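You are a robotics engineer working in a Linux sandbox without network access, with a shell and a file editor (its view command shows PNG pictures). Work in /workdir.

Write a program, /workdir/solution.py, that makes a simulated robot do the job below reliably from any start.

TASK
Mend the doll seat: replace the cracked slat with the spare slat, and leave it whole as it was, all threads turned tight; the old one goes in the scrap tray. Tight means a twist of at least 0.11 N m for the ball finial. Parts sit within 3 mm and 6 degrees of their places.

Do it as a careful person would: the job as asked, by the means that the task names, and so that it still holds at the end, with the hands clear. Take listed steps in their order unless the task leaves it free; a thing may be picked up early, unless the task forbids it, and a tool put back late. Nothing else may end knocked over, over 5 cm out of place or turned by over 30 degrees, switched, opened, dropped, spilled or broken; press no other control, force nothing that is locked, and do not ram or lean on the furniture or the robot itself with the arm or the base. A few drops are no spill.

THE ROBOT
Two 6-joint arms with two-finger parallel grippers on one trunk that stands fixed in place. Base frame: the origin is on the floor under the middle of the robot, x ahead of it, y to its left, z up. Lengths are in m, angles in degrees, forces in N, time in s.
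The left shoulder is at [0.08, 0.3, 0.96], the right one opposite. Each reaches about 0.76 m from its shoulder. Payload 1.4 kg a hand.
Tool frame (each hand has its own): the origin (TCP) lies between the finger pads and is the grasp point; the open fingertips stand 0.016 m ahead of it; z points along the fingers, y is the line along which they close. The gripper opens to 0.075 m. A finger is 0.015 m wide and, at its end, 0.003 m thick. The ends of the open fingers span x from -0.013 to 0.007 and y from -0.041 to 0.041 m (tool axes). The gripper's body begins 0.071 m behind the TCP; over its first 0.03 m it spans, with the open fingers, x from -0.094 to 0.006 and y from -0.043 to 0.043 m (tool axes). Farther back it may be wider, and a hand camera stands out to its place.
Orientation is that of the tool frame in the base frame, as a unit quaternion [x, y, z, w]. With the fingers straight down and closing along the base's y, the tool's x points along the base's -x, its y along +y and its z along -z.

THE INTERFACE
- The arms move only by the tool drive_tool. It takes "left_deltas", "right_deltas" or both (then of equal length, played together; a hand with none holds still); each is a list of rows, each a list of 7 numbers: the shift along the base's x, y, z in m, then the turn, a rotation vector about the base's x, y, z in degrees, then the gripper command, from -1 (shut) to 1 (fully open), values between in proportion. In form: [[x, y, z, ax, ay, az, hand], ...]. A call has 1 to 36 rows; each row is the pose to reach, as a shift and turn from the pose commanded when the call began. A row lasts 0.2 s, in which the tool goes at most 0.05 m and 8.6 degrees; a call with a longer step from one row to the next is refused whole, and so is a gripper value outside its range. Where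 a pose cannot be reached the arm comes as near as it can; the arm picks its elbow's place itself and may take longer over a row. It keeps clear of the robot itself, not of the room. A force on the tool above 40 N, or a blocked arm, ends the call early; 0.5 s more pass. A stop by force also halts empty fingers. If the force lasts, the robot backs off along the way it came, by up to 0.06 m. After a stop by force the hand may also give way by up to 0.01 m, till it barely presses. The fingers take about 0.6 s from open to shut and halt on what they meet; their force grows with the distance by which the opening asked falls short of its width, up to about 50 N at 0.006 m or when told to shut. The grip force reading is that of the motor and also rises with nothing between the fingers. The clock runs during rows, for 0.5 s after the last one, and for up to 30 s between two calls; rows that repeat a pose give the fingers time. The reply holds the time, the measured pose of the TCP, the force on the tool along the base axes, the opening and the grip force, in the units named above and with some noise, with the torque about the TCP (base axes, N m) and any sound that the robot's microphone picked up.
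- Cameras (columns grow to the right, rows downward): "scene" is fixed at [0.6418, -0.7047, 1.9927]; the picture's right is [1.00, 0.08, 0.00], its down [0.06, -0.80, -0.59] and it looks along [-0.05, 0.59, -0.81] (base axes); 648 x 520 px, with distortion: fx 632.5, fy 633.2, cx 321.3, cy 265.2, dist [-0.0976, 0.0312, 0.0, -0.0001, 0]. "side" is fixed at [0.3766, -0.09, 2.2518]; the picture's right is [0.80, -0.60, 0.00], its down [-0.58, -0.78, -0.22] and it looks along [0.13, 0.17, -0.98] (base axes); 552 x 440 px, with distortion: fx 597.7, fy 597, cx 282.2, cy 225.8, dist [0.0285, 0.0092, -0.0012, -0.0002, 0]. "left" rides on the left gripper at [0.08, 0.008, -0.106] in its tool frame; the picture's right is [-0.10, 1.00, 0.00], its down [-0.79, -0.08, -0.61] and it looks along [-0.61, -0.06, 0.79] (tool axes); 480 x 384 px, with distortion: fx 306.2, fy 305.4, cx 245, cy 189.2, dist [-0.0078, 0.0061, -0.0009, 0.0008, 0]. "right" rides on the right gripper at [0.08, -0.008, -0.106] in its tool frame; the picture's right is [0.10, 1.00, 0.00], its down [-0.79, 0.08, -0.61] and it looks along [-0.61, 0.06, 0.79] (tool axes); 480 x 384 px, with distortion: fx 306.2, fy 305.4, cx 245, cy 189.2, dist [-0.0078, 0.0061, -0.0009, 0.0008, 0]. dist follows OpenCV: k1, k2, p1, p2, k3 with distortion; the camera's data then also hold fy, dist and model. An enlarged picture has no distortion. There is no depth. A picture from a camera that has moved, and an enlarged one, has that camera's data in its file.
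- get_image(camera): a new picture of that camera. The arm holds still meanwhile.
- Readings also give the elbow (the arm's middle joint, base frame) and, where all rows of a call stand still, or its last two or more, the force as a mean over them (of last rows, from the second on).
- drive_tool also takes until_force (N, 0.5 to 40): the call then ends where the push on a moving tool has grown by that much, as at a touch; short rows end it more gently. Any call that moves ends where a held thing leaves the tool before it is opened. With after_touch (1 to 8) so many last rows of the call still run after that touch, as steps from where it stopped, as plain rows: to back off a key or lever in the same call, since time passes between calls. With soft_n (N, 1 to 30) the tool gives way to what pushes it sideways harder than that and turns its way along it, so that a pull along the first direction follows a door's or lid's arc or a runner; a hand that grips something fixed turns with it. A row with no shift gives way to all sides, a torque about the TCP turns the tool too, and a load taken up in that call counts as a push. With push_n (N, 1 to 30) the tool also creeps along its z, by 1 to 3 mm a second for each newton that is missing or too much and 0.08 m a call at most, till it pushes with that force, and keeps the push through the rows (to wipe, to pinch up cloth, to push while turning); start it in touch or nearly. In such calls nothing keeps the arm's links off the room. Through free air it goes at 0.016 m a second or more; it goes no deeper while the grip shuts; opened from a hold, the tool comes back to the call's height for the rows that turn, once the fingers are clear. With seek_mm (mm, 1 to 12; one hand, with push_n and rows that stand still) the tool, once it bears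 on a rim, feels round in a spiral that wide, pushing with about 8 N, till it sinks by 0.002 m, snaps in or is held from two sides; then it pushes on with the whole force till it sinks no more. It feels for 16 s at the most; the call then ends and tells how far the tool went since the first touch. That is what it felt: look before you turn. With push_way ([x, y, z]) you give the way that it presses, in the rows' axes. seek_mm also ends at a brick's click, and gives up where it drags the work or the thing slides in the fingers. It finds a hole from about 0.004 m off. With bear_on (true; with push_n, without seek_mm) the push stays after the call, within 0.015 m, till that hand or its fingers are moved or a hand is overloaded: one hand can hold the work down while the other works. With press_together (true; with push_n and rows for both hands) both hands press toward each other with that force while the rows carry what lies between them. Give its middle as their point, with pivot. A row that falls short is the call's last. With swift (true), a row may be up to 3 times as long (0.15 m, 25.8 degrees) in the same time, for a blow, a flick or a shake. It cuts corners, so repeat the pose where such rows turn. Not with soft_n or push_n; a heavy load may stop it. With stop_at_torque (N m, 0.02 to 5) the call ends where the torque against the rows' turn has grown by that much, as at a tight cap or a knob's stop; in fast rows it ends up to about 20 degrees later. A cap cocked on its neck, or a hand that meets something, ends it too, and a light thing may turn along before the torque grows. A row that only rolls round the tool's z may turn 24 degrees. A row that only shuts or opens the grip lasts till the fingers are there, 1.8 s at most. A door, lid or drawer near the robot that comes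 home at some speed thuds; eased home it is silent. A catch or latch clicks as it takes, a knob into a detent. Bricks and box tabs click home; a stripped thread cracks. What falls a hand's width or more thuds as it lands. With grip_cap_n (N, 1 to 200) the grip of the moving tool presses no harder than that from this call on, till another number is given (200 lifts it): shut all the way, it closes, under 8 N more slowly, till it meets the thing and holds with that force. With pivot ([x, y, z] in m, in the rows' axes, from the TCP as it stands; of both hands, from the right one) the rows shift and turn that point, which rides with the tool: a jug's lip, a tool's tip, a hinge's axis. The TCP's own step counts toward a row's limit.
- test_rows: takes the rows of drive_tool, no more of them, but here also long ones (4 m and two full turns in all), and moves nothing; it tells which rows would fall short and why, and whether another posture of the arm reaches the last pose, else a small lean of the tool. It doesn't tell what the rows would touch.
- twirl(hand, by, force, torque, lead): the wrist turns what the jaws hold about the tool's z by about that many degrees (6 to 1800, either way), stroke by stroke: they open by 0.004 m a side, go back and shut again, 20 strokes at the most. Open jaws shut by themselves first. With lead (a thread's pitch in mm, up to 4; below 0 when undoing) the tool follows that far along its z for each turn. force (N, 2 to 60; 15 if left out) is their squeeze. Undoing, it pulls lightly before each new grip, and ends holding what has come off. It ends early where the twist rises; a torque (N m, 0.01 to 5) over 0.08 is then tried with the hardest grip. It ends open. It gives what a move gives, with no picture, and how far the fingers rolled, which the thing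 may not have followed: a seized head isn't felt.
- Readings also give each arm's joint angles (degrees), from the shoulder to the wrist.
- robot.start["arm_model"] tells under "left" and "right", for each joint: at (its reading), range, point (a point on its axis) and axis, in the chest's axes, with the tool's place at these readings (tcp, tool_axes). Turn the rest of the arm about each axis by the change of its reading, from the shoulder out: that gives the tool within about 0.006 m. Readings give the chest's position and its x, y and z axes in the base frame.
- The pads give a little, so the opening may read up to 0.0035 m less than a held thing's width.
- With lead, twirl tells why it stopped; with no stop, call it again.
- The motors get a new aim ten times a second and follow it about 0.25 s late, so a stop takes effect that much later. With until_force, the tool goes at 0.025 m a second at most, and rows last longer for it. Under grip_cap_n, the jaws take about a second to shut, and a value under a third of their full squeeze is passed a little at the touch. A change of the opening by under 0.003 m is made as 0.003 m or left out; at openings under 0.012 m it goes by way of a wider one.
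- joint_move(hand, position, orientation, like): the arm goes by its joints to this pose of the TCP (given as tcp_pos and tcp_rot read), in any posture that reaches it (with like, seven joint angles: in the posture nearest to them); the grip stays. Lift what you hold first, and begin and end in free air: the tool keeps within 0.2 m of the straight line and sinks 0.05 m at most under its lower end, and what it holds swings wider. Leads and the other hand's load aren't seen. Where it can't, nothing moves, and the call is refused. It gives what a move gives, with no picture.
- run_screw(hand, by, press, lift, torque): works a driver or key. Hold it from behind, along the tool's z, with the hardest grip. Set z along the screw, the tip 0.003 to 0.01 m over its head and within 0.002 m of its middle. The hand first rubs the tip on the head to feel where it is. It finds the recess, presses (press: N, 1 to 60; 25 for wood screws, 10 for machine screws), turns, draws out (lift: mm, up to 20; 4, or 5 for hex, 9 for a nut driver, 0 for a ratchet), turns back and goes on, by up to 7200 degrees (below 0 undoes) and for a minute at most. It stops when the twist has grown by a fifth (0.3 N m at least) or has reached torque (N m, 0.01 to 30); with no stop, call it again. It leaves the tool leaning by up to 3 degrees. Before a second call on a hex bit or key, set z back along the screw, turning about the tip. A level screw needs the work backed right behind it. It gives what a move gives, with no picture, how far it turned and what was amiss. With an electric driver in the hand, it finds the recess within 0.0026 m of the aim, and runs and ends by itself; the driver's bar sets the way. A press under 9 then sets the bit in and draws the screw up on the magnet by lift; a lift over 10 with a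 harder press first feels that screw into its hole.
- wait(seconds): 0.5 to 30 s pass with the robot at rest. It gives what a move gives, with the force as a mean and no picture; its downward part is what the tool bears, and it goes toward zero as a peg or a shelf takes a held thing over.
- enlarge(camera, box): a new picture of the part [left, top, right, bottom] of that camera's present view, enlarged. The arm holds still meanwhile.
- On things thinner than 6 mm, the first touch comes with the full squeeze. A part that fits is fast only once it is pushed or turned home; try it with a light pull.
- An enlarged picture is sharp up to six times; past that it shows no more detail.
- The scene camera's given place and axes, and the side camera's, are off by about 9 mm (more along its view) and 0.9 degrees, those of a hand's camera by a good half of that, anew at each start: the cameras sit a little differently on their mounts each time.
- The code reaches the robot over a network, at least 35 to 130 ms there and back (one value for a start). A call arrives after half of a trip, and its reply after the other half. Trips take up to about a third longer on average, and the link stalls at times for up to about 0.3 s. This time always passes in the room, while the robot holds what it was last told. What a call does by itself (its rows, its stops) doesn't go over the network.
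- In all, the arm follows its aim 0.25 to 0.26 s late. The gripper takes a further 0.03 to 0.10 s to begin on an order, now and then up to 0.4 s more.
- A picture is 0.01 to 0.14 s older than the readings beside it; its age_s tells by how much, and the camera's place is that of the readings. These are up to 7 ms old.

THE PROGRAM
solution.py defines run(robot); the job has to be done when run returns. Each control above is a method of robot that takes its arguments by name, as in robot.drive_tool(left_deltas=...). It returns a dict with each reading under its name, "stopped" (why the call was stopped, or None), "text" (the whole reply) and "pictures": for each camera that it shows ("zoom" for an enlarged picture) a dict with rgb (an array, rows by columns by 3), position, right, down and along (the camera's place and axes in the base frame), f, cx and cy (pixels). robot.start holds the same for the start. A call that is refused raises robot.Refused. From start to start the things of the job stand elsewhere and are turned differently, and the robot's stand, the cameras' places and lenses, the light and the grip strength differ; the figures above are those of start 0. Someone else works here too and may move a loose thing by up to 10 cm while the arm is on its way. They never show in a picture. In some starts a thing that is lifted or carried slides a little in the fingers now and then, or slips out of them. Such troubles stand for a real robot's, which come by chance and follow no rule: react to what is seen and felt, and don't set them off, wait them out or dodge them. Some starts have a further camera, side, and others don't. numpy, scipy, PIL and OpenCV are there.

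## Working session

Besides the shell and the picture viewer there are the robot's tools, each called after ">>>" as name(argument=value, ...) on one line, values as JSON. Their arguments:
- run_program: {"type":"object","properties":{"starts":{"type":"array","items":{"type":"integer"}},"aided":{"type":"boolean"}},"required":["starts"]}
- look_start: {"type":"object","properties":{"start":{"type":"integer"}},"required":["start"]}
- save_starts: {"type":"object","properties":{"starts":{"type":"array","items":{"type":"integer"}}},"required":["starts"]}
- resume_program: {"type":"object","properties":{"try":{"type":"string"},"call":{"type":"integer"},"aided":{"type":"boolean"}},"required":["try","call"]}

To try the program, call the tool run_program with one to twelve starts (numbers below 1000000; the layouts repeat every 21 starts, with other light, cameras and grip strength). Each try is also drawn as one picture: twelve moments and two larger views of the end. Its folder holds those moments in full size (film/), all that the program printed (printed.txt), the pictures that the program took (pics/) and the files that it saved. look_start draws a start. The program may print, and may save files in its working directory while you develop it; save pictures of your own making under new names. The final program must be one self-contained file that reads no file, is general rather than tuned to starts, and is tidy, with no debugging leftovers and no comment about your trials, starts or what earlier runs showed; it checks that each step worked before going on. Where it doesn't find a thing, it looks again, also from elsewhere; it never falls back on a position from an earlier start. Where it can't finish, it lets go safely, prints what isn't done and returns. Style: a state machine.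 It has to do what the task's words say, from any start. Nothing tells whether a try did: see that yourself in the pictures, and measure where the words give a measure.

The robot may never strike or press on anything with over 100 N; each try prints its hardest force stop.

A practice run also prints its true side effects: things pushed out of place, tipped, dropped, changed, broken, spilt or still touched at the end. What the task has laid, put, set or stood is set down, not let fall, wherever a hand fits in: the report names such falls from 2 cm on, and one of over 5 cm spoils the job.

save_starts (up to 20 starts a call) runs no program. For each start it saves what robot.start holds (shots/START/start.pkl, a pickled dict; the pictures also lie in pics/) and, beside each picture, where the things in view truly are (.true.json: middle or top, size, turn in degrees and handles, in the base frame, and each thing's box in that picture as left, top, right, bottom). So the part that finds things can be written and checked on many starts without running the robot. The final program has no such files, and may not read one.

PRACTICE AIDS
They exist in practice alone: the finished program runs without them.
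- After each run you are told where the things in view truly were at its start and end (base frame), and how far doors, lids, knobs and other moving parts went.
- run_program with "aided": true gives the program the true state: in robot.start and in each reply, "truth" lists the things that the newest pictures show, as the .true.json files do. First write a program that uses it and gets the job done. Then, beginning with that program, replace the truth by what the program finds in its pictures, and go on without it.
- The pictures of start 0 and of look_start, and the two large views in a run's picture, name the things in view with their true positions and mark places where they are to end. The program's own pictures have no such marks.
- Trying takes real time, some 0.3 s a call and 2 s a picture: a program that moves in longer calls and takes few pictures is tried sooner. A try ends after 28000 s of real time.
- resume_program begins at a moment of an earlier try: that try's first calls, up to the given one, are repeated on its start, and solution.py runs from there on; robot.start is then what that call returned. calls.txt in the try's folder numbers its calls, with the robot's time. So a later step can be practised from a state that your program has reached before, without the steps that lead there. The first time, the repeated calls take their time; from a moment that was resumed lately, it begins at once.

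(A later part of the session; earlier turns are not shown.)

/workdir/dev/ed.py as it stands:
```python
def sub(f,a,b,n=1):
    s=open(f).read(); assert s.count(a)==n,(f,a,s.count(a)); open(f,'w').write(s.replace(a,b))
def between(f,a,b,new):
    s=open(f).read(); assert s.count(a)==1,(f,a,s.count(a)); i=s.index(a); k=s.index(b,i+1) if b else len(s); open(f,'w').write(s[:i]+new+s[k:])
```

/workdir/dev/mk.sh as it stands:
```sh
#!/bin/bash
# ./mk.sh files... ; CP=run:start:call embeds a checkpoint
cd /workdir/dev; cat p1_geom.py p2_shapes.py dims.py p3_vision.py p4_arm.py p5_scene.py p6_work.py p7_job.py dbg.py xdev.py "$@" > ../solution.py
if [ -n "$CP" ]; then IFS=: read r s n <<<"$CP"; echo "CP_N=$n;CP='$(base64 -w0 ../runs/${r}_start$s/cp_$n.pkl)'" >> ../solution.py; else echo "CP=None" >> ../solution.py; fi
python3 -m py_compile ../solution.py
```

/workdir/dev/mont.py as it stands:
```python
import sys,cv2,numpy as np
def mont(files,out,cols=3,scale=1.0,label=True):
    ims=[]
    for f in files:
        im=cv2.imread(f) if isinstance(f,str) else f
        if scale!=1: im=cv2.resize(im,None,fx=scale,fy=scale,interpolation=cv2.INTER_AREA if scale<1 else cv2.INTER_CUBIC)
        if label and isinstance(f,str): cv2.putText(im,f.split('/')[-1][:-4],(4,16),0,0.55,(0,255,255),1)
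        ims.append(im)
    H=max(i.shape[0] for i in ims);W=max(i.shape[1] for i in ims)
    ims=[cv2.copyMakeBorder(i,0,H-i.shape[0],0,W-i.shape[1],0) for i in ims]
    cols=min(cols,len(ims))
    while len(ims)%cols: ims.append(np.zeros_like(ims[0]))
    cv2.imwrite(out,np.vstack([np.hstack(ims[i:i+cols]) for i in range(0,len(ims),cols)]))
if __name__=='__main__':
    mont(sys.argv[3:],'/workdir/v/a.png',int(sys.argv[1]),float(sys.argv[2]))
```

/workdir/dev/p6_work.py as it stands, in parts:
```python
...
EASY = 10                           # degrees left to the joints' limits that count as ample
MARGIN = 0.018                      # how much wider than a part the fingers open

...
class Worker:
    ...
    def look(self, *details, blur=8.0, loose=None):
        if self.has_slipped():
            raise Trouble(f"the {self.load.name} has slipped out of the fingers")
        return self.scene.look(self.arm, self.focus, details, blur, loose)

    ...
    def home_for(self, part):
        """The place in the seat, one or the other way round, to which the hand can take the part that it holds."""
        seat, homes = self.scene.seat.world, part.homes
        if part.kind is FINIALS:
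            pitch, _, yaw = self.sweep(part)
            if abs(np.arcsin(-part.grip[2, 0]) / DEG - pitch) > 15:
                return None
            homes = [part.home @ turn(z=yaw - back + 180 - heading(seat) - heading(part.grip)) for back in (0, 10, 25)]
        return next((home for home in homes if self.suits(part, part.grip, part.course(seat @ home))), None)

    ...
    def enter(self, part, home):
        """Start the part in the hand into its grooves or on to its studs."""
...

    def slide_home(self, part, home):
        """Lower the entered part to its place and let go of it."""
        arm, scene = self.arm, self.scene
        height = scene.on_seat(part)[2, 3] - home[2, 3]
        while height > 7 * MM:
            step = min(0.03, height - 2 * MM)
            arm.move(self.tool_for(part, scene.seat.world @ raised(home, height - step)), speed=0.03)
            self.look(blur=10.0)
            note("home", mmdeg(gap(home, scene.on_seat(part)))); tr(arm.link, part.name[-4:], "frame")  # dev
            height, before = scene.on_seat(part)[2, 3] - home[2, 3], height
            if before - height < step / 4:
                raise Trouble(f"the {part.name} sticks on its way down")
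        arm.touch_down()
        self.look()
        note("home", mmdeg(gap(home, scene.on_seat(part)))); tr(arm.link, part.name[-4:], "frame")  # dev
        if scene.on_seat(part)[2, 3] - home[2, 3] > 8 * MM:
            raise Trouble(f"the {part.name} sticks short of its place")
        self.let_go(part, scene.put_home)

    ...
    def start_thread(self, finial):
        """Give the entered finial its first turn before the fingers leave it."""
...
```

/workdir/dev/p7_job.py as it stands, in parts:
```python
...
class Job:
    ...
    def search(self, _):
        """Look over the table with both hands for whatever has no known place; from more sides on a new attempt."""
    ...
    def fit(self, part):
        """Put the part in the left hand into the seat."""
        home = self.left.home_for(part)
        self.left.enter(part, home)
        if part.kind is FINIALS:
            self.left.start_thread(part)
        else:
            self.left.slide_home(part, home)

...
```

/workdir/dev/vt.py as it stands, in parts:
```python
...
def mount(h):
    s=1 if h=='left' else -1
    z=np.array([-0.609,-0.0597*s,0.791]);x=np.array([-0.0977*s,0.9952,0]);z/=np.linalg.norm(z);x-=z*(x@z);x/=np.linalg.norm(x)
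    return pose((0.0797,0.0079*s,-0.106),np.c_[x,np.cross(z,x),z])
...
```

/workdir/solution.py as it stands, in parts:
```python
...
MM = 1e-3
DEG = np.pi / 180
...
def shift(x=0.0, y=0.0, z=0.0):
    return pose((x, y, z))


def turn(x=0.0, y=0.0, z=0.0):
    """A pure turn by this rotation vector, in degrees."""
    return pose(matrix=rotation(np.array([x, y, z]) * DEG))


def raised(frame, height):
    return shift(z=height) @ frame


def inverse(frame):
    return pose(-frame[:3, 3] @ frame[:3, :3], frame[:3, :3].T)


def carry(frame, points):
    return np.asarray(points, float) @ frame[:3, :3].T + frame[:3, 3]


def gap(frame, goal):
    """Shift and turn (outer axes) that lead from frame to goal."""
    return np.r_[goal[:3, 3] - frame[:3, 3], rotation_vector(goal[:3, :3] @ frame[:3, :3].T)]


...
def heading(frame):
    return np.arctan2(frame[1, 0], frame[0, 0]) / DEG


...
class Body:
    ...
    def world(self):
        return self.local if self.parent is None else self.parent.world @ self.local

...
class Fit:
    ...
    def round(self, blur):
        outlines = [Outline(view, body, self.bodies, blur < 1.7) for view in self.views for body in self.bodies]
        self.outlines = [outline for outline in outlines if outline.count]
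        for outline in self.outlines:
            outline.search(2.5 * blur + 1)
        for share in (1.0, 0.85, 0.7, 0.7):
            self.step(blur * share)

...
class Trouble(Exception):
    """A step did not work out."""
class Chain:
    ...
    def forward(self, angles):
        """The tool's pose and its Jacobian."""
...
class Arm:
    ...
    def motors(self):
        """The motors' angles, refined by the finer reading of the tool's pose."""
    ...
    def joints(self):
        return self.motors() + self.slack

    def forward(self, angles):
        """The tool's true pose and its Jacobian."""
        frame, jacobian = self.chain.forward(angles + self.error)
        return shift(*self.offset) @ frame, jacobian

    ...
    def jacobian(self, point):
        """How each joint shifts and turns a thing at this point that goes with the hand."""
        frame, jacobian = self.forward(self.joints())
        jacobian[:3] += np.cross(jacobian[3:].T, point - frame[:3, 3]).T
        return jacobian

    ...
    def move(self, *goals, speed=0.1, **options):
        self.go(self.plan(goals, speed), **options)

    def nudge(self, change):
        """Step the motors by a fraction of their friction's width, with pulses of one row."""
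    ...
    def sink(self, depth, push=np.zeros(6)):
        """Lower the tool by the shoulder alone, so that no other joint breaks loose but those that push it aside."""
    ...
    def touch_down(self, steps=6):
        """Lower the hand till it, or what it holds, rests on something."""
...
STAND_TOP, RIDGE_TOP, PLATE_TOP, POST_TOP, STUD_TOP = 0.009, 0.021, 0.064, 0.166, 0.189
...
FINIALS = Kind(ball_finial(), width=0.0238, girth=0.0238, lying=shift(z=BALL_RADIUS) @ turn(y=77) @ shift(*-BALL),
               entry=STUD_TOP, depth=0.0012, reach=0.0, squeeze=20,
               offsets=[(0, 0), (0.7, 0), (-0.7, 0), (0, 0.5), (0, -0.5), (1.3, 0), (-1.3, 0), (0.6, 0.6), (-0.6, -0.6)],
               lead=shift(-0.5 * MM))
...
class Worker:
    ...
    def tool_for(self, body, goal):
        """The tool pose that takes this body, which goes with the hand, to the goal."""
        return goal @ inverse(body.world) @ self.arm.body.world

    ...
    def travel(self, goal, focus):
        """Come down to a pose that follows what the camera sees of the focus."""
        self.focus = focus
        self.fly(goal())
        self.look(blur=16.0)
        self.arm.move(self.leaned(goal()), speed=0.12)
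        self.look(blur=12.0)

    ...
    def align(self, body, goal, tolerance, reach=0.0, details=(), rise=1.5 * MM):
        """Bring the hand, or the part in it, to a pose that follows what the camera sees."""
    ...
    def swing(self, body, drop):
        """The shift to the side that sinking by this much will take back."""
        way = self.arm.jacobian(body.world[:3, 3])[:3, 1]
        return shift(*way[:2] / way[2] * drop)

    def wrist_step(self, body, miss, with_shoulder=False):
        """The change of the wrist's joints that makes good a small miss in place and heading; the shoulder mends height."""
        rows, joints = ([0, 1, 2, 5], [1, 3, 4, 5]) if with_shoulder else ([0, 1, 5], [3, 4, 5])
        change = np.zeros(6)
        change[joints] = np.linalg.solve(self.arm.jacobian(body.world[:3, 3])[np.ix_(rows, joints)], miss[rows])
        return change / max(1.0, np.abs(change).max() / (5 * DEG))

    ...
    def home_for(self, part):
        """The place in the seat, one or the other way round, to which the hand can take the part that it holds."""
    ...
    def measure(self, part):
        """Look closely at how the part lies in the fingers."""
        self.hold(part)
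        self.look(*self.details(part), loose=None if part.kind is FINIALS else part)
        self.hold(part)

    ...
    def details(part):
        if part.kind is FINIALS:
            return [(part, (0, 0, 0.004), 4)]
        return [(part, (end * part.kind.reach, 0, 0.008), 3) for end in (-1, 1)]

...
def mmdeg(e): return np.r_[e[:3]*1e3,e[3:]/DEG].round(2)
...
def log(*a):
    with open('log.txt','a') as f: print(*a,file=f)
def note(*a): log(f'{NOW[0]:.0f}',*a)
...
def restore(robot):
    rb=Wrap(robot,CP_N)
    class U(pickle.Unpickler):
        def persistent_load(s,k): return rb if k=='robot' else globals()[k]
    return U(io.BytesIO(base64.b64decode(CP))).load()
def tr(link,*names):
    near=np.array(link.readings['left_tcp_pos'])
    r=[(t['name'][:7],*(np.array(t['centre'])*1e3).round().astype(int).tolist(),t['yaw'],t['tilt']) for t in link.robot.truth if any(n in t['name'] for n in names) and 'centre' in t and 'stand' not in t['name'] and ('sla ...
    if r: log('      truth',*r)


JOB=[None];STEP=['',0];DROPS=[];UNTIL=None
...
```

```bash
cd /workdir; for s in 0 2 5 14 17; do echo "== $s"; awk '/## cp/{print} /height/{if(p!=$5" "$6){print "   pitch",$5,"sweep",$6};p=$5" "$6}' runs/038_start$s/log.txt | grep -A2 "fit .* finial" | head -12; done; cat dev/t40.py
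```

```text
== 0
## cp 1265 fit left finial t=1747.9
## cp 1649 recover  t=2060.9
## cp 1654 fit left finial t=2068.5
## cp 1856 tighten left finial t=2237.2
   pitch 36 sweep 160
--
## cp 2060 fit right finial t=2589.8
## cp 2116 tighten right finial t=2648.3
   pitch 10 sweep 170
== 2
## cp 1261 fit left finial t=1653.8
## cp 1645 recover  t=1969.8
## cp 1650 fit left finial t=1977.7
## cp 1849 tighten left finial t=2139.0
   pitch 36 sweep 100
--
## cp 2076 fit right finial t=2530.9
## cp 2119 tighten right finial t=2576.7
   pitch 0 sweep 170
== 5
## cp 900 fit left finial t=1293.1
## cp 1244 tighten left finial t=1590.4
   pitch 20 sweep 150
--
## cp 1507 fit right finial t=1996.8
## cp 1575 tighten right finial t=2064.8
   pitch 0 sweep 170
== 14
## cp 1097 fit left finial t=1415.5
## cp 1137 tighten left finial t=1452.2
   pitch 36 sweep 120
--
## cp 1335 fit right finial t=1795.0
## cp 1584 recover  t=1997.2
## cp 1591 search seat t=2006.2
--
## cp 1644 fit right finial t=2092.6
## cp 1647 recover  t=2102.2
## cp 1652 search seat t=2111.0
--
== 17
## cp 1091 fit left finial t=1427.7
## cp 1230 tighten left finial t=1554.0
## cp 1392 fetch right finial t=1849.7
## cp 1422 fit right finial t=1884.6
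## cp 1770 recover  t=2171.6
## cp 1775 fit right finial t=2179.2
## cp 2101 recover  t=2437.7
## cp 2106 park right finial t=2445.7
--
## cp 2164 fit right finial t=2502.3
## cp 2234 tighten right finial t=2565.8
## cp 2370 inspect  t=2836.1
import sys,re,glob
for d in sorted(sum((glob.glob(f'/workdir/runs/{r}_*') for r in sys.argv[1:]),[])):
    L=open(d+'/log.txt').read().split('\n');out=None
    for i,l in enumerate(L):
        if l.startswith('## cp'):
            if out: print(out)
            out=d[-11:]+' '+l.split()[4] if ' fit ' in l and 'finial' in l else None
        if out and ' sunk ' in l:
            m=re.search(r'sunk \((.*?)\) \[(.*?)\]',l);v=[float(x) for x in m[2].split()]
            z=[int(x) for x in re.findall(r"'ball fi', \d+, \d+, (\d+)",L[i+1])];z=max(z) if z else 0
            out+=f" | {m[1].replace(' ','')}:{v[0]:.1f},{v[1]:.1f},{v[2]:.1f}>{z-900}"
    if out: print(out)
```

```bash
cd /workdir/dev; python3 t40.py 038 | tr '|' '\n' | paste -sd' ' | sed 's/038_start/\n038_start/g; s/ 38_start/\n38_start/g; s/  */ /g' | cut -c1-420
```

```text
/
038_start0 left 0,0:-0.5,-0.4,1.8>25 0.7,0:0.1,-0.5,2.4>25 -0.7,0:-0.7,-0.4,1.6>25 0,0.5:0.2,-0.2,2.1>25 0,-0.5:-1.8,-0.6,2.3>25 1.3,0:0.3,-0.5,3.6>25 -1.3,0:-1.5,-0.6,2.3>25 0.6,0.6:0.1,0.1,2.4>25 -0.6,-0.6:-1.8,-1.1,2.2>25 /
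038_start0 left 0,0:0.3,-0.4,0.8>25 0.7,0:0.1,-0.2,0.4>25 -0.7,0:-0.5,0.1,-2.6>22 /
038_start0 right 0,0:-0.3,0.2,-1.3>22 
038_start14 left 0,0:0.4,-0.0,-1.8>23 
038_start14 right 0,0:-0.7,-0.4,1.8>24 0.7,0:-1.0,0.2,-0.7>22 -0.7,0:-0.5,0.2,-1.1>31 
038_start14 right 
038_start14 right 
038_start14 right 
038_start17 left 0,0:-0.5,-0.2,3.1>25 0.7,0:-0.2,-0.0,2.9>25 -0.7,0:-0.2,-0.4,-1.9>22 
038_start17 right 0,0:-0.2,-0.2,-0.0>24 0.7,0:0.2,0.2,-0.4>24 -0.7,0:-0.9,-0.4,0.4>25 0,0.5:-0.3,0.1,0.3>24 0,-0.5:0.3,0.2,0.8>24 1.3,0:0.6,-0.1,-1.1>22 -1.3,0:-1.8,-0.1,2.2>25 0.6,0.6:0.4,0.1,-0.6>22 -0.6,-0.6:-0.9,-0.8,2.2>25 
038_start17 right 0,0:-0.6,-0.2,1.9>25 0.7,0:0.7,0.0,1.3>24 -0.7,0:-1.1,-0.3,2.0>25 0,0.5:-0.6,0.4,1.8>25 0,-0.5:-0.4,-0.6,1.9>25 1.3,0:1.5,0.1,-0.6>22 -1.3,0:-1.6,-0.5,2.6>25 0.6,0.6:0.1,0.5,2.5>25 -0.6,-0.6:-1.1,-0.9,2.4>25 
038_start17 right 0,0:-0.6,-0.1,0.4>25 0.7,0:0.9,-0.2,-2.3>22 /
038_start2 left 0,0:0.1,-0.3,2.0>25 0.7,0:0.5,-0.1,2.0>25 -0.7,0:-1.2,0.0,1.1>24 0,0.5:-0.2,0.4,1.9>25 0,-0.5:-0.1,-0.5,2.1>25 1.3,0:1.1,-0.0,2.2>25 -1.3,0:-1.3,-0.1,1.2>24 0.6,0.6:0.4,0.6,2.0>25 -0.6,-0.6:-0.9,-0.7,2.1>25 /
038_start2 left 0,0:-0.5,0.0,1.9>25 0.7,0:0.1,-0.2,1.9>25 -0.7,0:-1.0,-0.2,1.8>25 0,0.5:-0.7,0.2,1.9>25 0,-0.5:-0.9,-0.6,2.0>25 1.3,0:0.7,-0.2,1.8>25 -1.3,0:-2.2,0.2,-1.3>22 /
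038_start2 right 0,0:-1.0,0.0,-1.3>22 /
038_start5 left 0,0:-2.5,-0.0,1.3>24 0.7,0:-0.3,0.3,0.8>25 -0.7,0:-2.3,-0.2,-0.9>22 0,0.5:0.2,-0.5,-2.6>24 /
038_start5 right 0,0:-0.5,-0.2,-1.3>22
```

```bash
cd /workdir/dev; cat > e31.py <<'EOF'
def run(robot):
    j=restore(robot);w=j.left;arm=w.arm;scene=j.scene;part=w.load;JOB[0]=j;kind=part.kind
    home=w.home_for(part)
    away = turn(z=heading(part.grip) + 180)
    def over(height, x=0,y=0):
        return scene.seat.world @ raised(home, STUD_TOP + height - home[2, 3]) @ away @ shift(x*MM,y*MM) @ inverse(away)
    def poised(x, y): return w.swing(part, part.world[2,3]-over(0)[2,3]) @ over(0.003, x, y)
    def level(angles): return carry(arm.forward(angles)[0], part.local[:3, 3])[2]
    w.travel(lambda: w.tool_for(part, over(0.014)), scene.seat);w.measure(part)
    for trial in range(TRIALS):
        try:
            w.align(part, lambda: over(0.007), 1.5 * MM, 0, rise=3 * MM)
            arm.move(w.tool_for(part, over(0.004)), speed=0.02)
            w.measure(part)
            w.align(part, partial(poised, 0,1.3), 0.6 * MM, 0, w.details(part))
            touches=[]
            log('TRIAL',trial)
            for off in OFFS:
                arm.sink(9*MM)
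                w.measure(part)
                touches.append(arm.joints())
                drop=max(map(level,touches))-level(touches[-1])
                eye=carry(arm.body.world,arm.mount[:3,3]);foot=part.world[:3,3];tip=over(0)[:3,3]
                cot=np.linalg.norm((foot-eye)[:2])/(eye-foot)[2]
                landed=eye+(foot-eye)*(tip[2]-eye[2])/(foot[2]-eye[2])
                z=[round(t['centre'][2]*1e3) for t in j.link.robot.truth if 'nial' in t['name'] and np.linalg.norm(t['centre']-foot)<.06]
                s=[(*(np.array(t['centre'])*1e3).round(),t['yaw'],t['tilt']) for t in j.link.robot.truth if 'frame' in t['name']]
                note('PECK',mmdeg(gap(np.eye(4), inverse(over(0) @ away) @ part.world @ away)),'landed',carry(inverse(over(0)@away),landed)[:2]*1e3,'cot %.2f drop %.2f'%(cot,drop*1e3),z,np.array(s),'next',off)
                if drop>1.6*MM: break
                miss=over(0,*off)[:3,3]-landed
                arm.sink(-4*MM)
                arm.nudge(w.wrist_step(part,np.r_[miss,0,0,0]))
            arm.move(raised(arm.tool, 0.008)@turn(z=-4), speed=0.02)
            arm.move(w.tool_for(part, over(0.012)), speed=0.02)
            w.measure(part)
        except Trouble as e: log('TROUBLE',e);print(e);break
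EOF
CP=038:5:900 ./mk.sh e31.py; echo 'TRIALS=5;OFFS=[(0,0),(0,0),(0.6,0),(-0.6,0),(1.2,0),(-1.2,0),(0,0),(0,0)]' >> ../solution.py
```

```text
(no output)
```

>>> resume_program(try="038_start5", call=900, aided=true)

```text
start 5: the program ran to its end; ended at 1549 s after 286 calls; force stops 0; side effects: dc finial1 is still touched; picture: runs/044_start5/film.png
truly, at the start (base frame, m): doll seat frame middle [0.385, 0.087, 0.815], turned -16.0 degrees; spare slat middle [0.209, 0.315, 0.746], turned -54.0 degrees; back slat middle [0.401, 0.144, 0.835], turned -16.0 degrees; back slat middle [0.401, 0.144, 0.869], turned -16.0 degrees; top rail middle [0.401, 0.144, 0.903], turned -16.0 degrees; ball finial middle [0.332, 0.164, 0.916], turned -16.0 degrees; ball finial middle [0.471, 0.124, 0.916], turned -16.0 degrees; cracked slat middle [0.401, 0.144, 0.801], turned -16.0 degrees; scrap top [0.601, -0.091, 0.724], turned -34.0 degrees; slat stand middle [0.233, 0.332, 0.73], turned -54.0 degrees; scrap tray middle [0.601, -0.091, 0.737], turned -34.0 degrees
truly, at the end (base frame, m): doll seat frame middle [0.394, 0.087, 0.815], turned -9.0 degrees; spare slat middle [0.403, 0.145, 0.801], turned 171.0 degrees; back slat middle [0.404, 0.145, 0.835], turned -10.0 degrees; back slat middle [0.403, 0.145, 0.869], turned -9.0 degrees; top rail middle [0.403, 0.146, 0.903], turned -9.0 degrees; ball finial middle [0.366, 0.31, 0.744], turned 96.0 degrees; ball finial middle [0.475, 0.132, 0.929], turned 92.0 degrees; cracked slat middle [0.61, -0.093, 0.741], turned -70.0 degrees; scrap top [0.601, -0.091, 0.724], turned -34.0 degrees; scrap tray middle [0.601, -0.091, 0.737], turned -34.0 degrees; slat stand middle [0.234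, 0.333, 0.73], turned -54.0 degrees; doll seat leaflet middle [0.85, 0.027, 0.853], turned -57.0 degrees
the left arm cannot reach [0.47 0.14 0.95]
```

```bash
cd /workdir; grep -v "look#\|align" runs/044_start5/log.txt | cut -c1-200
```

```text
TRIAL 0
1324 PECK [-0.29  0.74  1.04  0.17  0.25  0.95] landed [0.59 0.72] cot 0.86 drop 0.00 [925] [[389.  90. 815. -15.   0.]] next (0, 0)
1333 PECK [-2.67 -0.33 -0.6   0.03 -1.24  1.22] landed [-3.19 -0.32] cot 0.87 drop 2.95 [922] [[389.  90. 815. -15.   0.]] next (0, 0)
TRIAL 1
1353 PECK [-1.68  0.85  2.    0.5  -0.5  -0.11] landed [-0.02  0.75] cot 0.84 drop 0.00 [925] [[389.  90. 815. -14.   0.]] next (0, 0)
1363 PECK [-1.31 -3.51  2.95 -0.3  -0.62  0.2 ] landed [ 1.19 -3.72] cot 0.84 drop 0.00 [925] [[389.  90. 815. -14.   0.]] next (0, 0)
1374 PECK [-1.96 -2.68  4.27  0.06 -0.35  0.53] landed [ 1.62 -2.94] cot 0.83 drop 0.00 [926] [[389.  90. 815. -14.   0.]] next (0.6, 0)
1383 PECK [-1.39 -4.26  4.77 -0.17  0.28  0.81] landed [ 2.53 -4.56] cot 0.82 drop 0.00 [928] [[389.  90. 815. -14.   0.]] next (-0.6, 0)
1393 PECK [-5.17 -4.03  2.19  0.87  0.59  0.81] landed [-3.38 -4.14] cot 0.80 drop 2.95 [925] [[389.  90. 815. -14.   0.]] next (1.2, 0)
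TRIAL 2
1421 PECK [-0.25  0.79  0.72  0.7  -0.23  0.61] landed [0.33 0.75] cot 0.82 drop 0.00 [925] [[389.  90. 815. -14.   0.]] next (0, 0)
1430 PECK [-2.24 -0.28 -0.43 -0.04 -1.14  0.12] landed [-2.6  -0.25] cot 0.84 drop 2.86 [922] [[389.  91. 815. -14.   0.]] next (0, 0)
TRIAL 3
1484 PECK [-1.84  1.28  2.54  0.63 -0.26 -0.09] landed [0.16 1.13] cot 0.79 drop 0.00 [925] [[389.  90. 815. -13.   0.]] next (0, 0)
1494 PECK [-2.01  0.04 -0.37 -0.16 -0.88  0.06] landed [-2.3   0.07] cot 0.80 drop 2.91 [922] [[389.  90. 815. -13.   0.]] next (0, 0)
TRIAL 4
1517 PECK [-1.36  0.   -0.16 -0.12 -0.64  0.34] landed [-1.48  0.01] cot 0.74 drop 0.00 [922] [[390.  89. 815. -11.   0.]] next (0, 0)
1527 PECK [-1.7   0.    0.22  0.31  0.09  0.54] landed [-1.54 -0.01] cot 0.74 drop 0.14 [922] [[390.  89. 815. -11.   0.]] next (0, 0)
1537 PECK [ 0.86 -0.83  2.18  0.03 -0.15  0.79] landed [ 2.5  -0.94] cot 0.75 drop 0.00 [925] [[390.  89. 815. -11.   0.]] next (0.6, 0)
1547 PECK [-1.54  0.01 -0.07 -0.18 -0.66  0.72] landed [-1.59  0.01] cot 0.75 drop 2.77 [922] [[390.  89. 815. -11.   0.]] next (-0.6, 0)
TROUBLE the left arm cannot reach [0.47 0.14 0.95]
```

```bash
cd /workdir; grep -n "TRIAL 1" -A42 runs/044_start5/log.txt | cut -c1-200; cat dev/fm.py
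```

```text
32:TRIAL 1
33-      look#967 [ 0.8 -0.4 -1.1  0.9 -0.4 -0.1] seat [408. 152.] -15 seat:26/26 stand:20/20 middle:2/2 topsla:1/1 toprai:139/147 rightf:5/5 leftfi:102/103 spares:16/16
34-1353 PECK [-1.68  0.85  2.    0.5  -0.5  -0.11] landed [-0.02  0.75] cot 0.84 drop 0.00 [925] [[389.  90. 815. -14.   0.]] next (0, 0)
35-      look#977 [ 0.9 -0.4 -1.2  0.8 -0.4 -0.2] seat [408. 152.] -15 seat:28/28 stand:19/19 middle:2/2 topsla:2/2 toprai:132/139 rightf:2/2 leftfi:98/103 spares:14/15
36-1363 PECK [-1.31 -3.51  2.95 -0.3  -0.62  0.2 ] landed [ 1.19 -3.72] cot 0.84 drop 0.00 [925] [[389.  90. 815. -14.   0.]] next (0, 0)
37-      look#987 [ 0.9 -0.4 -1.2  0.8 -0.3 -0.2] seat [409. 151.] -15 seat:28/28 stand:20/20 middle:2/2 topsla:1/1 toprai:136/142 rightf:5/5 leftfi:96/99 spares:15/15
38-1374 PECK [-1.96 -2.68  4.27  0.06 -0.35  0.53] landed [ 1.62 -2.94] cot 0.83 drop 0.00 [926] [[389.  90. 815. -14.   0.]] next (0.6, 0)
39-      look#997 [ 0.9 -0.4 -1.3  0.8 -0.8 -0.4] seat [408. 153.] -15 seat:35/35 stand:20/20 topsla:1/1 toprai:139/143 rightf:5/5 leftfi:100/101 spares:15/15
40-1383 PECK [-1.39 -4.26  4.77 -0.17  0.28  0.81] landed [ 2.53 -4.56] cot 0.82 drop 0.00 [928] [[389.  90. 815. -14.   0.]] next (-0.6, 0)
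41-      look#1007 [ 1.2 -0.4 -1.2  0.8 -0.4  0.1] seat [408. 152.] -15 seat:29/29 stand:19/19 middle:2/2 topsla:3/4 toprai:112/117 rightf:3/3 leftfi:97/97 spares:19/20
42-1393 PECK [-5.17 -4.03  2.19  0.87  0.59  0.81] landed [-3.38 -4.14] cot 0.80 drop 2.95 [925] [[389.  90. 815. -14.   0.]] next (1.2, 0)
43-      look#1011 [ 1.4 -0.  -1.1  0.9 -1.   0.3] seat [408. 152.] -16 seat:55/57 stand:27/27 toprai:151/159 rightf:10/10 leftfi:105/106 spares:12/13
44-1398 align [-2.26 -1.99 -5.42  0.51 -0.19 -1.2 ]
45-      look#1013 [ 1.4  0.  -1.1  0.9 -0.8  0.3] seat [408. 152.] -15 seat:22/23 stand:20/20 toprai:55/55 rightf:7/7 leftfi:24/24 spares:13/13
46-1399 align [-1.45  0.71  0.67 -0.07  0.39  0.39]
47-      look#1020 [ 1.4 -0.  -1.2  0.9 -0.7  0.3] seat [408. 152.] -15 seat:25/26 stand:21/21 toprai:56/56 rightf:7/7 leftfi:23/23 spares:13/13
48-1406 align [-0.84  0.16  0.46 -0.15  0.35  0.44]
49-      look#1023 [ 1.4 -0.1 -1.1  0.8 -1.   0.1] seat [407. 154.] -15 seat:24/25 stand:20/20 toprai:137/156 rightf:6/6 leftfi:102/105 spares:16/16
50-1407 align [-0.2   1.23 -1.33  0.36  0.11 -0.06]
51-      look#1031 [ 1.3 -0.1 -1.2  0.8 -1.   0.3] seat [407. 153.] -15 seat:27/31 stand:19/19 toprai:127/151 rightf:5/5 leftfi:101/105 spares:17/17
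52-1414 align [ 1.34  0.31  0.88 -0.18 -0.29 -0.51]
53-      look#1037 [ 1.3 -0.  -1.1  0.8 -1.1  0.3] seat [408. 153.] -15 seat:27/28 stand:19/19 toprai:136/157 rightf:6/6 leftfi:97/102 spares:15/15
54-1418 align [-0.25  0.24  0.64 -0.15 -0.28 -0.63]
55-TRIAL 2
56-      look#1040 [ 1.4 -0.1 -1.2  0.8 -1.   0.4] seat [408. 153.] -15 seat:27/27 stand:19/19 middle:1/1 topsla:1/1 toprai:137/161 rightf:5/5 leftfi:98/100 spares:14/15
57-1421 PECK [-0.25  0.79  0.72  0.7  -0.23  0.61] landed [0.33 0.75] cot 0.82 drop 0.00 [925] [[389.  90. 815. -14.   0.]] next (0, 0)
58-      look#1050 [ 1.5 -0.2 -1.2  0.8 -0.6  0.7] seat [408. 153.] -14 seat:26/28 stand:17/17 middle:5/5 topsla:4/4 toprai:119/120 leftfi:103/106 spares:14/16
59-1430 PECK [-2.24 -0.28 -0.43 -0.04 -1.14  0.12] landed [-2.6  -0.25] cot 0.84 drop 2.86 [922] [[389.  91. 815. -14.   0.]] next (0, 0)
60-      look#1054 [ 1.4 -0.2 -1.5  0.7 -0.9  0.2] seat [406. 153.] -14 seat:53/54 stand:29/29 toprai:154/160 rightf:12/13 leftfi:108/109 spares:10/10
61-1434 align [-2.95 -2.74 -3.49  0.03  0.59  0.27]
62-      look#1061 [ 1.4 -0.1 -1.3  0.8 -1.   0.3] seat [406. 152.] -14 seat:21/21 stand:29/29 toprai:53/53 rightf:12/12 leftfi:21/21 spares:15/15
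63-1441 align [-1.59  1.27 -0.99  0.77 -0.59  0.49]
64-      look#1067 [ 1.3 -0.1 -1.3  0.8 -1.   0.4] seat [406. 152.] -14 seat:23/23 stand:30/30 toprai:55/55 rightf:11/11 leftfi:22/22 spares:19/19
65-1446 align [ 0.28 -0.23 -1.14  0.38 -0.93  0.43]
66-      look#1070 [ 1.3 -0.2 -1.3  0.8 -0.6  0.4] seat [406. 152.] -14 seat:30/30 stand:26/26 toprai:158/160 rightf:9/9 leftfi:113/115 spares:15/16
67-1448 align [ 1.24  0.13 -1.4  -0.31  0.09  0.39]
68-      look#1074 [ 1.5 -0.1 -1.3  0.7 -0.9  0.3] seat [406. 153.] -14 seat:33/33 stand:25/25 toprai:143/157 rightf:10/10 leftfi:110/111 spares:14/15
69-1450 align [-1.48 -0.74 -1.2  -0.06  0.51 -0.24]
70-      look#1082 [ 1.7 -0.1 -1.3  0.8 -0.5  0.7] seat [407. 151.] -14 seat:27/28 stand:24/24 toprai:142/150 rightf:9/9 leftfi:106/109 spares:19/19
71-1457 align [ 0.43  1.13 -0.37 -0.21 -0.11  0.26]
72-      look#1086 [ 1.6  0.  -1.2  0.9 -0.4  0.8] seat [407. 151.] -14 seat:26/30 stand:24/24 toprai:148/156 rightf:9/9 leftfi:101/106 spares:16/17
73-1460 align [-0.19  0.79 -0.72 -0.68 -0.09  0.08]
74-      look#1090 [ 1.6 -0.1 -1.3  0.8 -0.5  0.8] seat [407. 151.] -13 seat:28/31 stand:24/24 toprai:155/160 rightf:9/9 leftfi:102/107 spares:15/16
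# fm.py run cols frames...  (first 480 px of each frame unless suffixed +)
import sys,cv2,glob;sys.path.insert(0,'/workdir/dev')
from mont import mont
ims=[]
for n in sys.argv[3:]:
    im=cv2.imread(f'/workdir/runs/{sys.argv[1]}/f{int(n.strip("+")):04d}.jpg')
    for k in range(im.shape[1]//480 if n.endswith('+') else 1):
        i=im[:,480*k:480*k+480].copy();cv2.putText(i,n,(4,16),0,.55,(0,255,255),1);ims.append(i)
mont(ims,'/workdir/v/a.png',int(sys.argv[2]))
```

```bash
cd /workdir/dev; python3 - <<'EOF'
from ed import *
sub('e31.py',"""                arm.sink(-4*MM)
                arm.nudge(w.wrist_step(part,np.r_[miss,0,0,0]))
""","""                m0=arm.motors();arm.sink(-4*MM);m1=arm.motors()
                st=w.wrist_step(part,np.r_[miss,0,0,0]);arm.nudge(st);m2=arm.motors()
                log('     up',(m1-m0)/DEG,'want',st/DEG,'got',(m2-m1)/DEG)
""")
sub('e31.py',"""                arm.sink(9*MM)
""","""                m0=arm.motors();arm.sink(9*MM);log('     down',(arm.motors()-m0)/DEG,'lag',arm.lag.ravel()/DEG)
""")
EOF
CP=038:5:900 ./mk.sh e31.py; echo 'TRIALS=2;OFFS=[(0,0),(0,0),(0.6,0),(-0.6,0),(1.2,0),(-1.2,0),(0,0),(0,0)]' >> ../solution.py
```

```text
(no output)
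```

>>> resume_program(try="038_start5", call=900, aided=true)

```text
start 5: the program ran to its end; ended at 1383 s after 98 calls; force stops 0; side effects: dc finial1 is still touched; picture: runs/045_start5/film.png
truly, at the start (base frame, m): doll seat frame middle [0.385, 0.087, 0.815], turned -16.0 degrees; spare slat middle [0.209, 0.315, 0.746], turned -54.0 degrees; back slat middle [0.401, 0.144, 0.835], turned -16.0 degrees; back slat middle [0.401, 0.144, 0.869], turned -16.0 degrees; top rail middle [0.401, 0.144, 0.903], turned -16.0 degrees; ball finial middle [0.332, 0.164, 0.916], turned -16.0 degrees; ball finial middle [0.471, 0.124, 0.916], turned -16.0 degrees; cracked slat middle [0.401, 0.144, 0.801], turned -16.0 degrees; scrap top [0.601, -0.091, 0.724], turned -34.0 degrees; slat stand middle [0.233, 0.332, 0.73], turned -54.0 degrees; scrap tray middle [0.601, -0.091, 0.737], turned -34.0 degrees
truly, at the end (base frame, m): doll seat frame middle [0.389, 0.09, 0.815], turned -13.0 degrees; spare slat middle [0.402, 0.148, 0.801], turned 167.0 degrees; back slat middle [0.403, 0.148, 0.835], turned -13.0 degrees; back slat middle [0.402, 0.148, 0.869], turned -13.0 degrees; top rail middle [0.402, 0.148, 0.903], turned -13.0 degrees; ball finial middle [0.366, 0.31, 0.744], turned 96.0 degrees; ball finial middle [0.477, 0.135, 0.934], turned 92.0 degrees; cracked slat middle [0.61, -0.093, 0.741], turned -70.0 degrees; scrap top [0.601, -0.091, 0.724], turned -34.0 degrees; scrap tray middle [0.601, -0.091, 0.737], turned -34.0 degrees; slat stand middle [0.234, 0.333, 0.73], turned -54.0 degrees; doll seat leaflet middle [0.85, 0.027, 0.853], turned -57.0 degrees
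```

```bash
cd /workdir; grep -v "look#\|align" runs/045_start5/log.txt | cut -c1-200
```

```text
TRIAL 0
     down [ 0.02  0.46  0.11 -0.06  0.04 -0.01] lag [ 0.33  1.13  1.07  0.98  0.99  1.02 -0.38 -2.23 -1.26 -1.29 -1.05 -0.91]
1332 PECK [-0.29  1.26  1.17  0.5   0.86  1.22] landed [0.69 1.25] cot 0.84 drop 0.00 [925] [[389.  90. 815. -15.   0.]] next (0, 0)
     up [-0.02 -0.77 -0.09  0.   -0.02 -0.  ] want [ 0.    0.    0.   -0.24 -0.23  0.01] got [-0.04  0.01 -0.   -0.23 -0.21 -0.02]
     down [-0.03  1.19 -0.01 -0.08  0.    0.03] lag [ 0.33  1.13  1.07  0.98  0.99  1.02 -0.38 -2.23 -1.26 -1.29 -1.05 -0.91]
1338 PECK [-2.62 -0.17 -0.55 -0.08 -0.99  1.11] landed [-3.08 -0.15] cot 0.85 drop 2.75 [922] [[389.  90. 815. -14.   0.]] next (0, 0)
TRIAL 1
     down [-0.07  0.53  0.01 -0.   -0.01 -0.09] lag [ 0.37  1.39  0.97  1.03  0.98  1.02 -0.4  -2.23 -1.32 -1.14 -1.   -0.9 ]
1369 PECK [-1.42  1.18  2.06 -0.09 -0.67  0.89] landed [0.27 1.11] cot 0.83 drop 0.00 [925] [[389.  91. 815. -14.   0.]] next (0, 0)
     up [ 0.1  -0.23 -0.14  0.07  0.08  0.09] want [ 0.    0.    0.   -0.23 -0.1   0.  ] got [ 0.02  0.03  0.03 -0.41 -0.12 -0.01]
     down [-0.06  0.61  0.01 -0.01 -0.04 -0.07] lag [ 0.37  1.39  0.97  1.03  0.98  1.02 -0.4  -2.23 -1.32 -1.14 -1.   -0.9 ]
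1379 PECK [-2.38  0.   -0.44 -0.24 -1.09  0.9 ] landed [-2.74  0.02] cot 0.83 drop 2.68 [922] [[389.  91. 815. -14.   0.]] next (0, 0)
```

```bash
cd /workdir/dev; cp p6_work.py old_p6b.py; python3 - <<'EOF'
from ed import *
sub('p6_work.py','''    def slide_home(self, part, home):
''','''    def perch(self, finial, home):
        """Set the finial on its stud: each time that it lands on the stud's tip, see how far off it is and hop over."""
        arm, scene, landings, misses = self.arm, self.scene, [], []
        away = turn(z=heading(finial.grip) + 180)

        def over(height):
            return scene.seat.world @ raised(home, STUD_TOP + height - home[2, 3]) @ away

        def poised():
            return self.swing(finial, 0.007) @ over(0.008) @ shift(0, 2 * MM) @ inverse(away)

        self.travel(lambda: self.tool_for(finial, raised(poised(), 0.008)), scene.seat)
        self.measure(finial)
        self.align(finial, poised, 1.2 * MM, rise=2.5 * MM)
        for aim in HOPS:
            arm.touch_down()
            self.measure(finial)
            landings.append(arm.joints())
            levels = [carry(arm.forward(angles)[0], finial.local[:3, 3])[2] for angles in landings]
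            eye, foot = carry(inverse(over(0)), [carry(arm.body.world, arm.mount[:3, 3]), finial.world[:3, 3]])
            misses.append(eye + (foot - eye) * eye[2] / (eye - foot)[2])
            note("PECK", foot * 1e3, "landed", misses[-1][:2] * 1e3, "cot %.2f drop %.2f" % (np.linalg.norm((foot - eye)[:2]) / (eye - foot)[2], 1e3 * (max(levels) - levels[-1])), "next", aim); tr(arm.link, "finial", "frame")  # dev
            caught = len(misses) > 2 and np.ptp(misses[-3:], axis=0).max() < 0.5 * MM and misses[-1][0] < -1.4 * MM
            if abs(foot[1]) < 1.2 * MM and (caught or max(levels) - levels[-1] > 1.8 * MM):
                return
            m0 = arm.motors()  # dev
            arm.nudge(np.eye(6)[1] * 4.5 * MM / arm.jacobian(finial.world[:3, 3])[2, 1])
            m1 = arm.motors()  # dev
            arm.nudge(self.wrist_step(finial, np.r_[over(0)[:3, :3] @ ([aim * MM, 0, 0] - misses[-1]), 0, 0, 0]))
            log("     up", (m1 - m0) / DEG, "hop", (arm.motors() - m1) / DEG)  # dev
        raise Trouble(f"the {finial.name} does not go on its stud")

    def slide_home(self, part, home):
''')
sub('p6_work.py','''MARGIN = 0.018 ''','''HOPS = (0, 0, 0.6, -0.6, 0, 1.2, -1.2, 0.3, -0.3, 1.8, -1.8, 0)     # where to try for a stud, in mm away from the camera
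MARGIN = 0.018 ''')
sub('p7_job.py','''        self.left.enter(part, home)
        if part.kind is FINIALS:
            self.left.start_thread(part)
        else:
''','''        if part.kind is FINIALS:
            self.left.perch(part, home)
            self.left.start_thread(part)
        else:
            self.left.enter(part, home)
''')
EOF
cat > e31.py <<'EOF'
def run(robot):
    j=restore(robot);w=j.left;arm=w.arm;scene=j.scene;part=w.load;JOB[0]=j
    for trial in range(TRIALS):
        try:
            log('TRIAL',trial)
            w.perch(part,w.home_for(part))
            arm.move(raised(arm.tool, 0.012), speed=0.02)
            w.look(blur=12.0);tr(j.link,'finial','frame')
        except Trouble as e: log('TROUBLE',e);print(e);break
EOF
CP=038:5:900 ./mk.sh e31.py; echo 'TRIALS=6' >> ../solution.py
cat > t42.py <<'EOF'
import sys,re
L=open(f'/workdir/runs/{sys.argv[1]}/log.txt').read().split('\n')
for i,l in enumerate(L):
    if 'PECK' in l:
        z=[int(x) for x in re.findall(r"'ball fi', \d+, \d+, (\d+)",L[i+1])];s=re.search(r"'doll se', (.*?)\)",L[i+1])
        print(re.sub(r'\s+',' ',l),'>',max(z) if z else 0,s and s[1])
    elif any(k in l for k in ('TRIAL','TROUBLE','EXC')) or (len(sys.argv)>2 and (' up ' in l or 'sink' in l)): print(l[:160])
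EOF
```

```text
(no output)
```

>>> resume_program(try="038_start5", call=900, aided=true)

```text
start 5: the program crashed; ended at 1370 s after 76 calls; force stops 0; side effects: dc finial1 is still touched; picture: runs/046_start5/film.png
truly, at the start (base frame, m): doll seat frame middle [0.385, 0.087, 0.815], turned -16.0 degrees; spare slat middle [0.209, 0.315, 0.746], turned -54.0 degrees; back slat middle [0.401, 0.144, 0.835], turned -16.0 degrees; back slat middle [0.401, 0.144, 0.869], turned -16.0 degrees; top rail middle [0.401, 0.144, 0.903], turned -16.0 degrees; ball finial middle [0.332, 0.164, 0.916], turned -16.0 degrees; ball finial middle [0.471, 0.124, 0.916], turned -16.0 degrees; cracked slat middle [0.401, 0.144, 0.801], turned -16.0 degrees; scrap top [0.601, -0.091, 0.724], turned -34.0 degrees; slat stand middle [0.233, 0.332, 0.73], turned -54.0 degrees; scrap tray middle [0.601, -0.091, 0.737], turned -34.0 degrees
truly, at the end (base frame, m): doll seat frame middle [0.393, 0.091, 0.815], turned -15.0 degrees; spare slat middle [0.408, 0.147, 0.801], turned 164.0 degrees; back slat middle [0.409, 0.148, 0.835], turned -16.0 degrees; back slat middle [0.408, 0.148, 0.869], turned -16.0 degrees; top rail middle [0.408, 0.148, 0.903], turned -15.0 degrees; ball finial middle [0.366, 0.31, 0.744], turned 96.0 degrees; ball finial middle [0.477, 0.129, 0.931], turned 85.0 degrees; cracked slat middle [0.61, -0.093, 0.741], turned -70.0 degrees; scrap top [0.601, -0.091, 0.724], turned -34.0 degrees; scrap tray middle [0.601, -0.091, 0.737], turned -34.0 degrees; slat stand middle [0.234, 0.333, 0.73], turned -54.0 degrees; doll seat leaflet middle [0.85, 0.027, 0.853], turned -57.0 degrees
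Traceback (most recent call last):
  File "solution.py", line 2466, in run
    w.perch(part,w.home_for(part))
    ~~~~~~~^^^^^^^^^^^^^^^^^^^^^^^
  File "solution.py", line 1883, in perch
    self.travel(lambda: self.tool_for(finial, raised(poised(), 0.008)), scene.seat)
    ~~~~~~~~~~~^^^^^^^^^^^^^^^^^^^^^^^^^^^^^^^^^^^^^^^^^^^^^^^^^^^^^^^^^^^^^^^^^^^^
  File "solution.py", line 1494, in travel
    self.fly(goal())
             ~~~~^^
  File "solution.py", line 1883, in <lambda>
    self.travel(lambda: self.tool_for(finial, raised(poised(), 0.008)), scene.seat)
                                                     ~~~~~~^^
  File "solution.py", line 1881, in poised
    return self.swing(finial, 0.007) @ over(0.008) @ shift(0, 2 * MM) @ inverse(away)
                                       ~~~~^^^^^^^
  File "solution.py", line 1878, in over
    return scene.seat.world @ raised(home, STUD_TOP + height - home[2, 3]) @ away
                                                               ~~~~^^^^^^
TypeError: 'NoneType' object is not subscriptable
```

```bash
cd /workdir/dev; python3 t42.py 046_start5
```

```text
TRIAL 0
1314 PECK [0.17 2.1 1.36] landed [1.34 2.08] cot 0.86 drop 0.00 next 0 > 925 389, 90, 815, -15.0, 0
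1330 PECK [-2.44 -0.32 -0.75] landed [-3.09 -0.3 ] cot 0.87 drop 3.15 next 0 > 922 389, 90, 815, -15.0, 0
TRIAL 1
1351 PECK [-1.84 2.46 2.48] landed [0.21 2.45] cot 0.83 drop 0.00 next 0 > 925 390, 90, 815, -15.0, 0
1366 PECK [-2.35 -0.07 -0.68] landed [-2.91 -0.06] cot 0.83 drop 3.22 next 0 > 922 391, 90, 815, -15.0, 0
TRIAL 2
```

```bash
cd /workdir/dev; cat > e31.py <<'EOF'
def run(robot):
    j=restore(robot);w=j.left;arm=w.arm;scene=j.scene;part=w.load;JOB[0]=j;home=w.home_for(part)
    for trial in range(TRIALS):
        try:
            log('TRIAL',trial)
            w.perch(part,home)
            arm.move(raised(arm.tool, 0.012), speed=0.02)
            w.look(blur=12.0);tr(j.link,'finial','frame')
        except Trouble as e: log('TROUBLE',e);print(e);break
EOF
CP=038:2:1261 ./mk.sh e31.py; echo 'TRIALS=5' >> ../solution.py
```

```text
(no output)
```

>>> resume_program(try="038_start2", call=1261, aided=true)

```text
start 2: the program ran to its end; ended at 1843 s after 194 calls; force stops 0; side effects: dc finial1 is still touched; picture: runs/047_start2/film.png
truly, at the start (base frame, m): doll seat frame middle [0.501, 0.189, 0.815], turned -7.0 degrees; spare slat middle [0.256, 0.422, 0.746], turned -53.0 degrees; back slat middle [0.508, 0.248, 0.835], turned -7.0 degrees; back slat middle [0.508, 0.248, 0.869], turned -7.0 degrees; top rail middle [0.508, 0.248, 0.903], turned -7.0 degrees; ball finial middle [0.437, 0.257, 0.916], turned -7.0 degrees; ball finial middle [0.579, 0.239, 0.916], turned -7.0 degrees; cracked slat middle [0.508, 0.248, 0.801], turned -7.0 degrees; scrap top [0.688, -0.031, 0.724], turned -38.0 degrees; slat stand middle [0.28, 0.44, 0.73], turned -53.0 degrees; scrap tray middle [0.688, -0.031, 0.737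], turned -38.0 degrees
truly, at the end (base frame, m): doll seat frame middle [0.506, 0.205, 0.815], turned -13.0 degrees; spare slat middle [0.52, 0.262, 0.801], turned 167.0 degrees; back slat middle [0.519, 0.263, 0.835], turned -13.0 degrees; back slat middle [0.519, 0.263, 0.869], turned -13.0 degrees; top rail middle [0.519, 0.263, 0.903], turned -13.0 degrees; ball finial middle [0.581, 0.242, 0.934], turned 17.0 degrees; cracked slat middle [0.686, -0.014, 0.728], turned 95.0 degrees; scrap top [0.688, -0.031, 0.724], turned -38.0 degrees; scrap tray middle [0.688, -0.031, 0.737], turned -38.0 degrees; doll seat leaflet middle [0.902, 0.144, 0.853], turned -37.0 degrees; slat stand middle [0.28, 0.441, 0.73], turned -53.0 degrees
the left finial does not go on its stud
```

```bash
cd /workdir/dev; python3 t42.py 047_start2
```

```text
TRIAL 0
1674 PECK [0.56 1.66 5.4 ] landed [12.53 0.66] cot 2.22 drop 0.00 next 0 > 930 506, 205, 815, -13.0, 0
1688 PECK [-13.95 2.22 2.87] landed [-8.32 1.7 ] cot 1.97 drop 3.52 next 0 > 927 506, 205, 815, -13.0, 0
1702 PECK [-3.69 0.6 9.15] landed [15.86 -1.23] cot 2.15 drop 0.00 next 0.6 > 933 506, 205, 815, -13.0, 0
1716 PECK [-20. 1.34 7.29] landed [-6.46 -0.01] cot 1.87 drop 2.87 next -0.6 > 931 506, 205, 815, -13.0, 0
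1727 PECK [-11.92 1.52 11.96] landed [11.52 -0.84] cot 1.97 drop 0.00 next 0 > 936 506, 205, 815, -13.0, 0
1742 PECK [-24.12 1.8 11.84] landed [-2.81 -0.57] cot 1.81 drop 0.50 next 1.2 > 936 506, 205, 815, -13.0, 0
1754 PECK [-20.23 3.55 15.35] landed [8.6 0.48] cot 1.89 drop 0.00 next -1.2 > 938 506, 205, 815, -13.0, 0
1765 PECK [-29.57 2.58 14.88] landed [-4. -0.42] cot 1.73 drop 0.00 next 0.3 > 939 506, 205, 815, -13.0, 0
1778 PECK [-25.19 3.61 17.31] landed [5.73 0.16] cot 1.80 drop 0.00 next -0.3 > 940 506, 205, 815, -13.0, 0
1797 PECK [-30.9 3.89 5.52] landed [-21.84 2.97] cot 1.65 drop 11.51 next 1.8 > 929 506, 205, 815, -13.0, 0
1815 PECK [-7.79 3.28 7.7 ] landed [8.13 1.86] cot 2.08 drop 8.61 next -1.8 > 931 506, 205, 815, -13.0, 0
1830 PECK [-18.1 1.36 6.38] landed [-6.32 0.19] cot 1.85 drop 10.35 next 0 > 930 506, 205, 815, -13.0, 0
TROUBLE the left finial does not go on its stud
```

```bash
cd /workdir/dev; python3 t42.py 047_start2 v | head -30; python3 - <<'EOF'
import sys,glob,re
sys.argv=['x']
for s in (0,2,8,18):
    L=open(f'/workdir/runs/038_start{s}/log.txt').read().split('\n')
    for i,l in enumerate(L):
        if 'TROUBLE' in l and 'tray' in l: print(s,[x[:110] for x in L[i-5:i] if 'look#' not in x])
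EOF
```

```text
TRIAL 0
1673 sink 2.7
1674 PECK [0.56 1.66 5.4 ] landed [12.53 0.66] cot 2.22 drop 0.00 next 0 > 930 506, 205, 815, -13.0, 0
     up [-0.01 -0.63  0.37 -0.    0.   -0.02] hop [-0.03 -0.04  0.03  1.99 -3.01  1.48]
1688 sink 3.4
1688 PECK [-13.95 2.22 2.87] landed [-8.32 1.7 ] cot 1.97 drop 3.52 next 0 > 927 506, 205, 815, -13.0, 0
     up [ 0.03 -0.55  0.01 -0.   -0.03 -0.02] hop [-0.04  0.02 -0.1  -1.64  1.61 -0.79]
1701 sink 2.6
1702 PECK [-3.69 0.6 9.15] landed [15.86 -1.23] cot 2.15 drop 0.00 next 0.6 > 933 506, 205, 815, -13.0, 0
     up [-0.02 -0.5   0.01  0.04  0.02  0.03] hop [ 0.02 -0.03 -0.    2.62 -3.33  1.69]
1715 sink 2.6
1716 PECK [-20. 1.34 7.29] landed [-6.46 -0.01] cot 1.87 drop 2.87 next -0.6 > 931 506, 205, 815, -13.0, 0
     up [ 0.01 -0.51 -0.02 -0.   -0.03 -0.02] hop [-0.03  0.01 -0.01 -0.93  1.41 -0.6 ]
1726 sink 2.4
1727 PECK [-11.92 1.52 11.96] landed [11.52 -0.84] cot 1.97 drop 0.00 next 0 > 936 506, 205, 815, -13.0, 0
     up [ 0.   -0.5  -0.07  0.03  0.03 -0.04] hop [-0.04 -0.02 -0.03  1.9  -2.61  1.1 ]
1741 sink 2.6
1742 PECK [-24.12 1.8 11.84] landed [-2.81 -0.57] cot 1.81 drop 0.50 next 1.2 > 936 506, 205, 815, -13.0, 0
     up [-0.04 -0.5   0.03  0.03  0.01  0.  ] hop [ 0.01  0.    0.17 -0.54  0.97 -0.5 ]
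1753 sink 2.6
1754 PECK [-20.23 3.55 15.35] landed [8.6 0.48] cot 1.89 drop 0.00 next -1.2 > 938 506, 205, 815, -13.0, 0
     up [-0.02 -0.55 -0.06  0.02  0.04  0.01] hop [ 0.01 -0.04  0.05  1.44 -2.35  1.01]
1764 sink 3.0
1765 PECK [-29.57 2.58 14.88] landed [-4. -0.42] cot 1.73 drop 0.00 next 0.3 > 939 506, 205, 815, -13.0, 0
     up [-0.04 -0.52 -0.15  0.06  0.   -0.04] hop [-0.06 -0.03  0.05 -0.59  1.01 -0.45]
1775 sink 4.5
1777 sink 0.4
1778 PECK [-25.19 3.61 17.31] landed [5.73 0.16] cot 1.80 drop 0.00 next -0.3 > 940 506, 205, 815, -13.0, 0
     up [-0.02 -0.56 -0.14  0.06 -0.01 -0.01] hop [-0.    0.   -0.01  0.88 -1.37  0.64]
1791 sink 5.0
0 ['1123 sink 1.2', "      truth ('cracked', 693, -83, 761, 106.0, 148)"]
2 ['991 sink 0.4', "      truth ('cracked', 709, -28, 778, 61.0, 135)"]
2 ['1022 sink 4.1', '1024 sink -0.1', "      truth ('cracked', 716, -28, 787, 62.0, 132)"]
2 ['1054 sink 5.2', '1056 sink 0.2', "      truth ('cracked', 712, -28, 778, 61.0, 135)"]
8 ['1007 sink 1.7', "      truth ('cracked', 625, -122, 757, -62.0, 166)"]
18 ['866 sink 1.5', "      truth ('cracked', 606, -112, 764, -13.0, 165)"]
```

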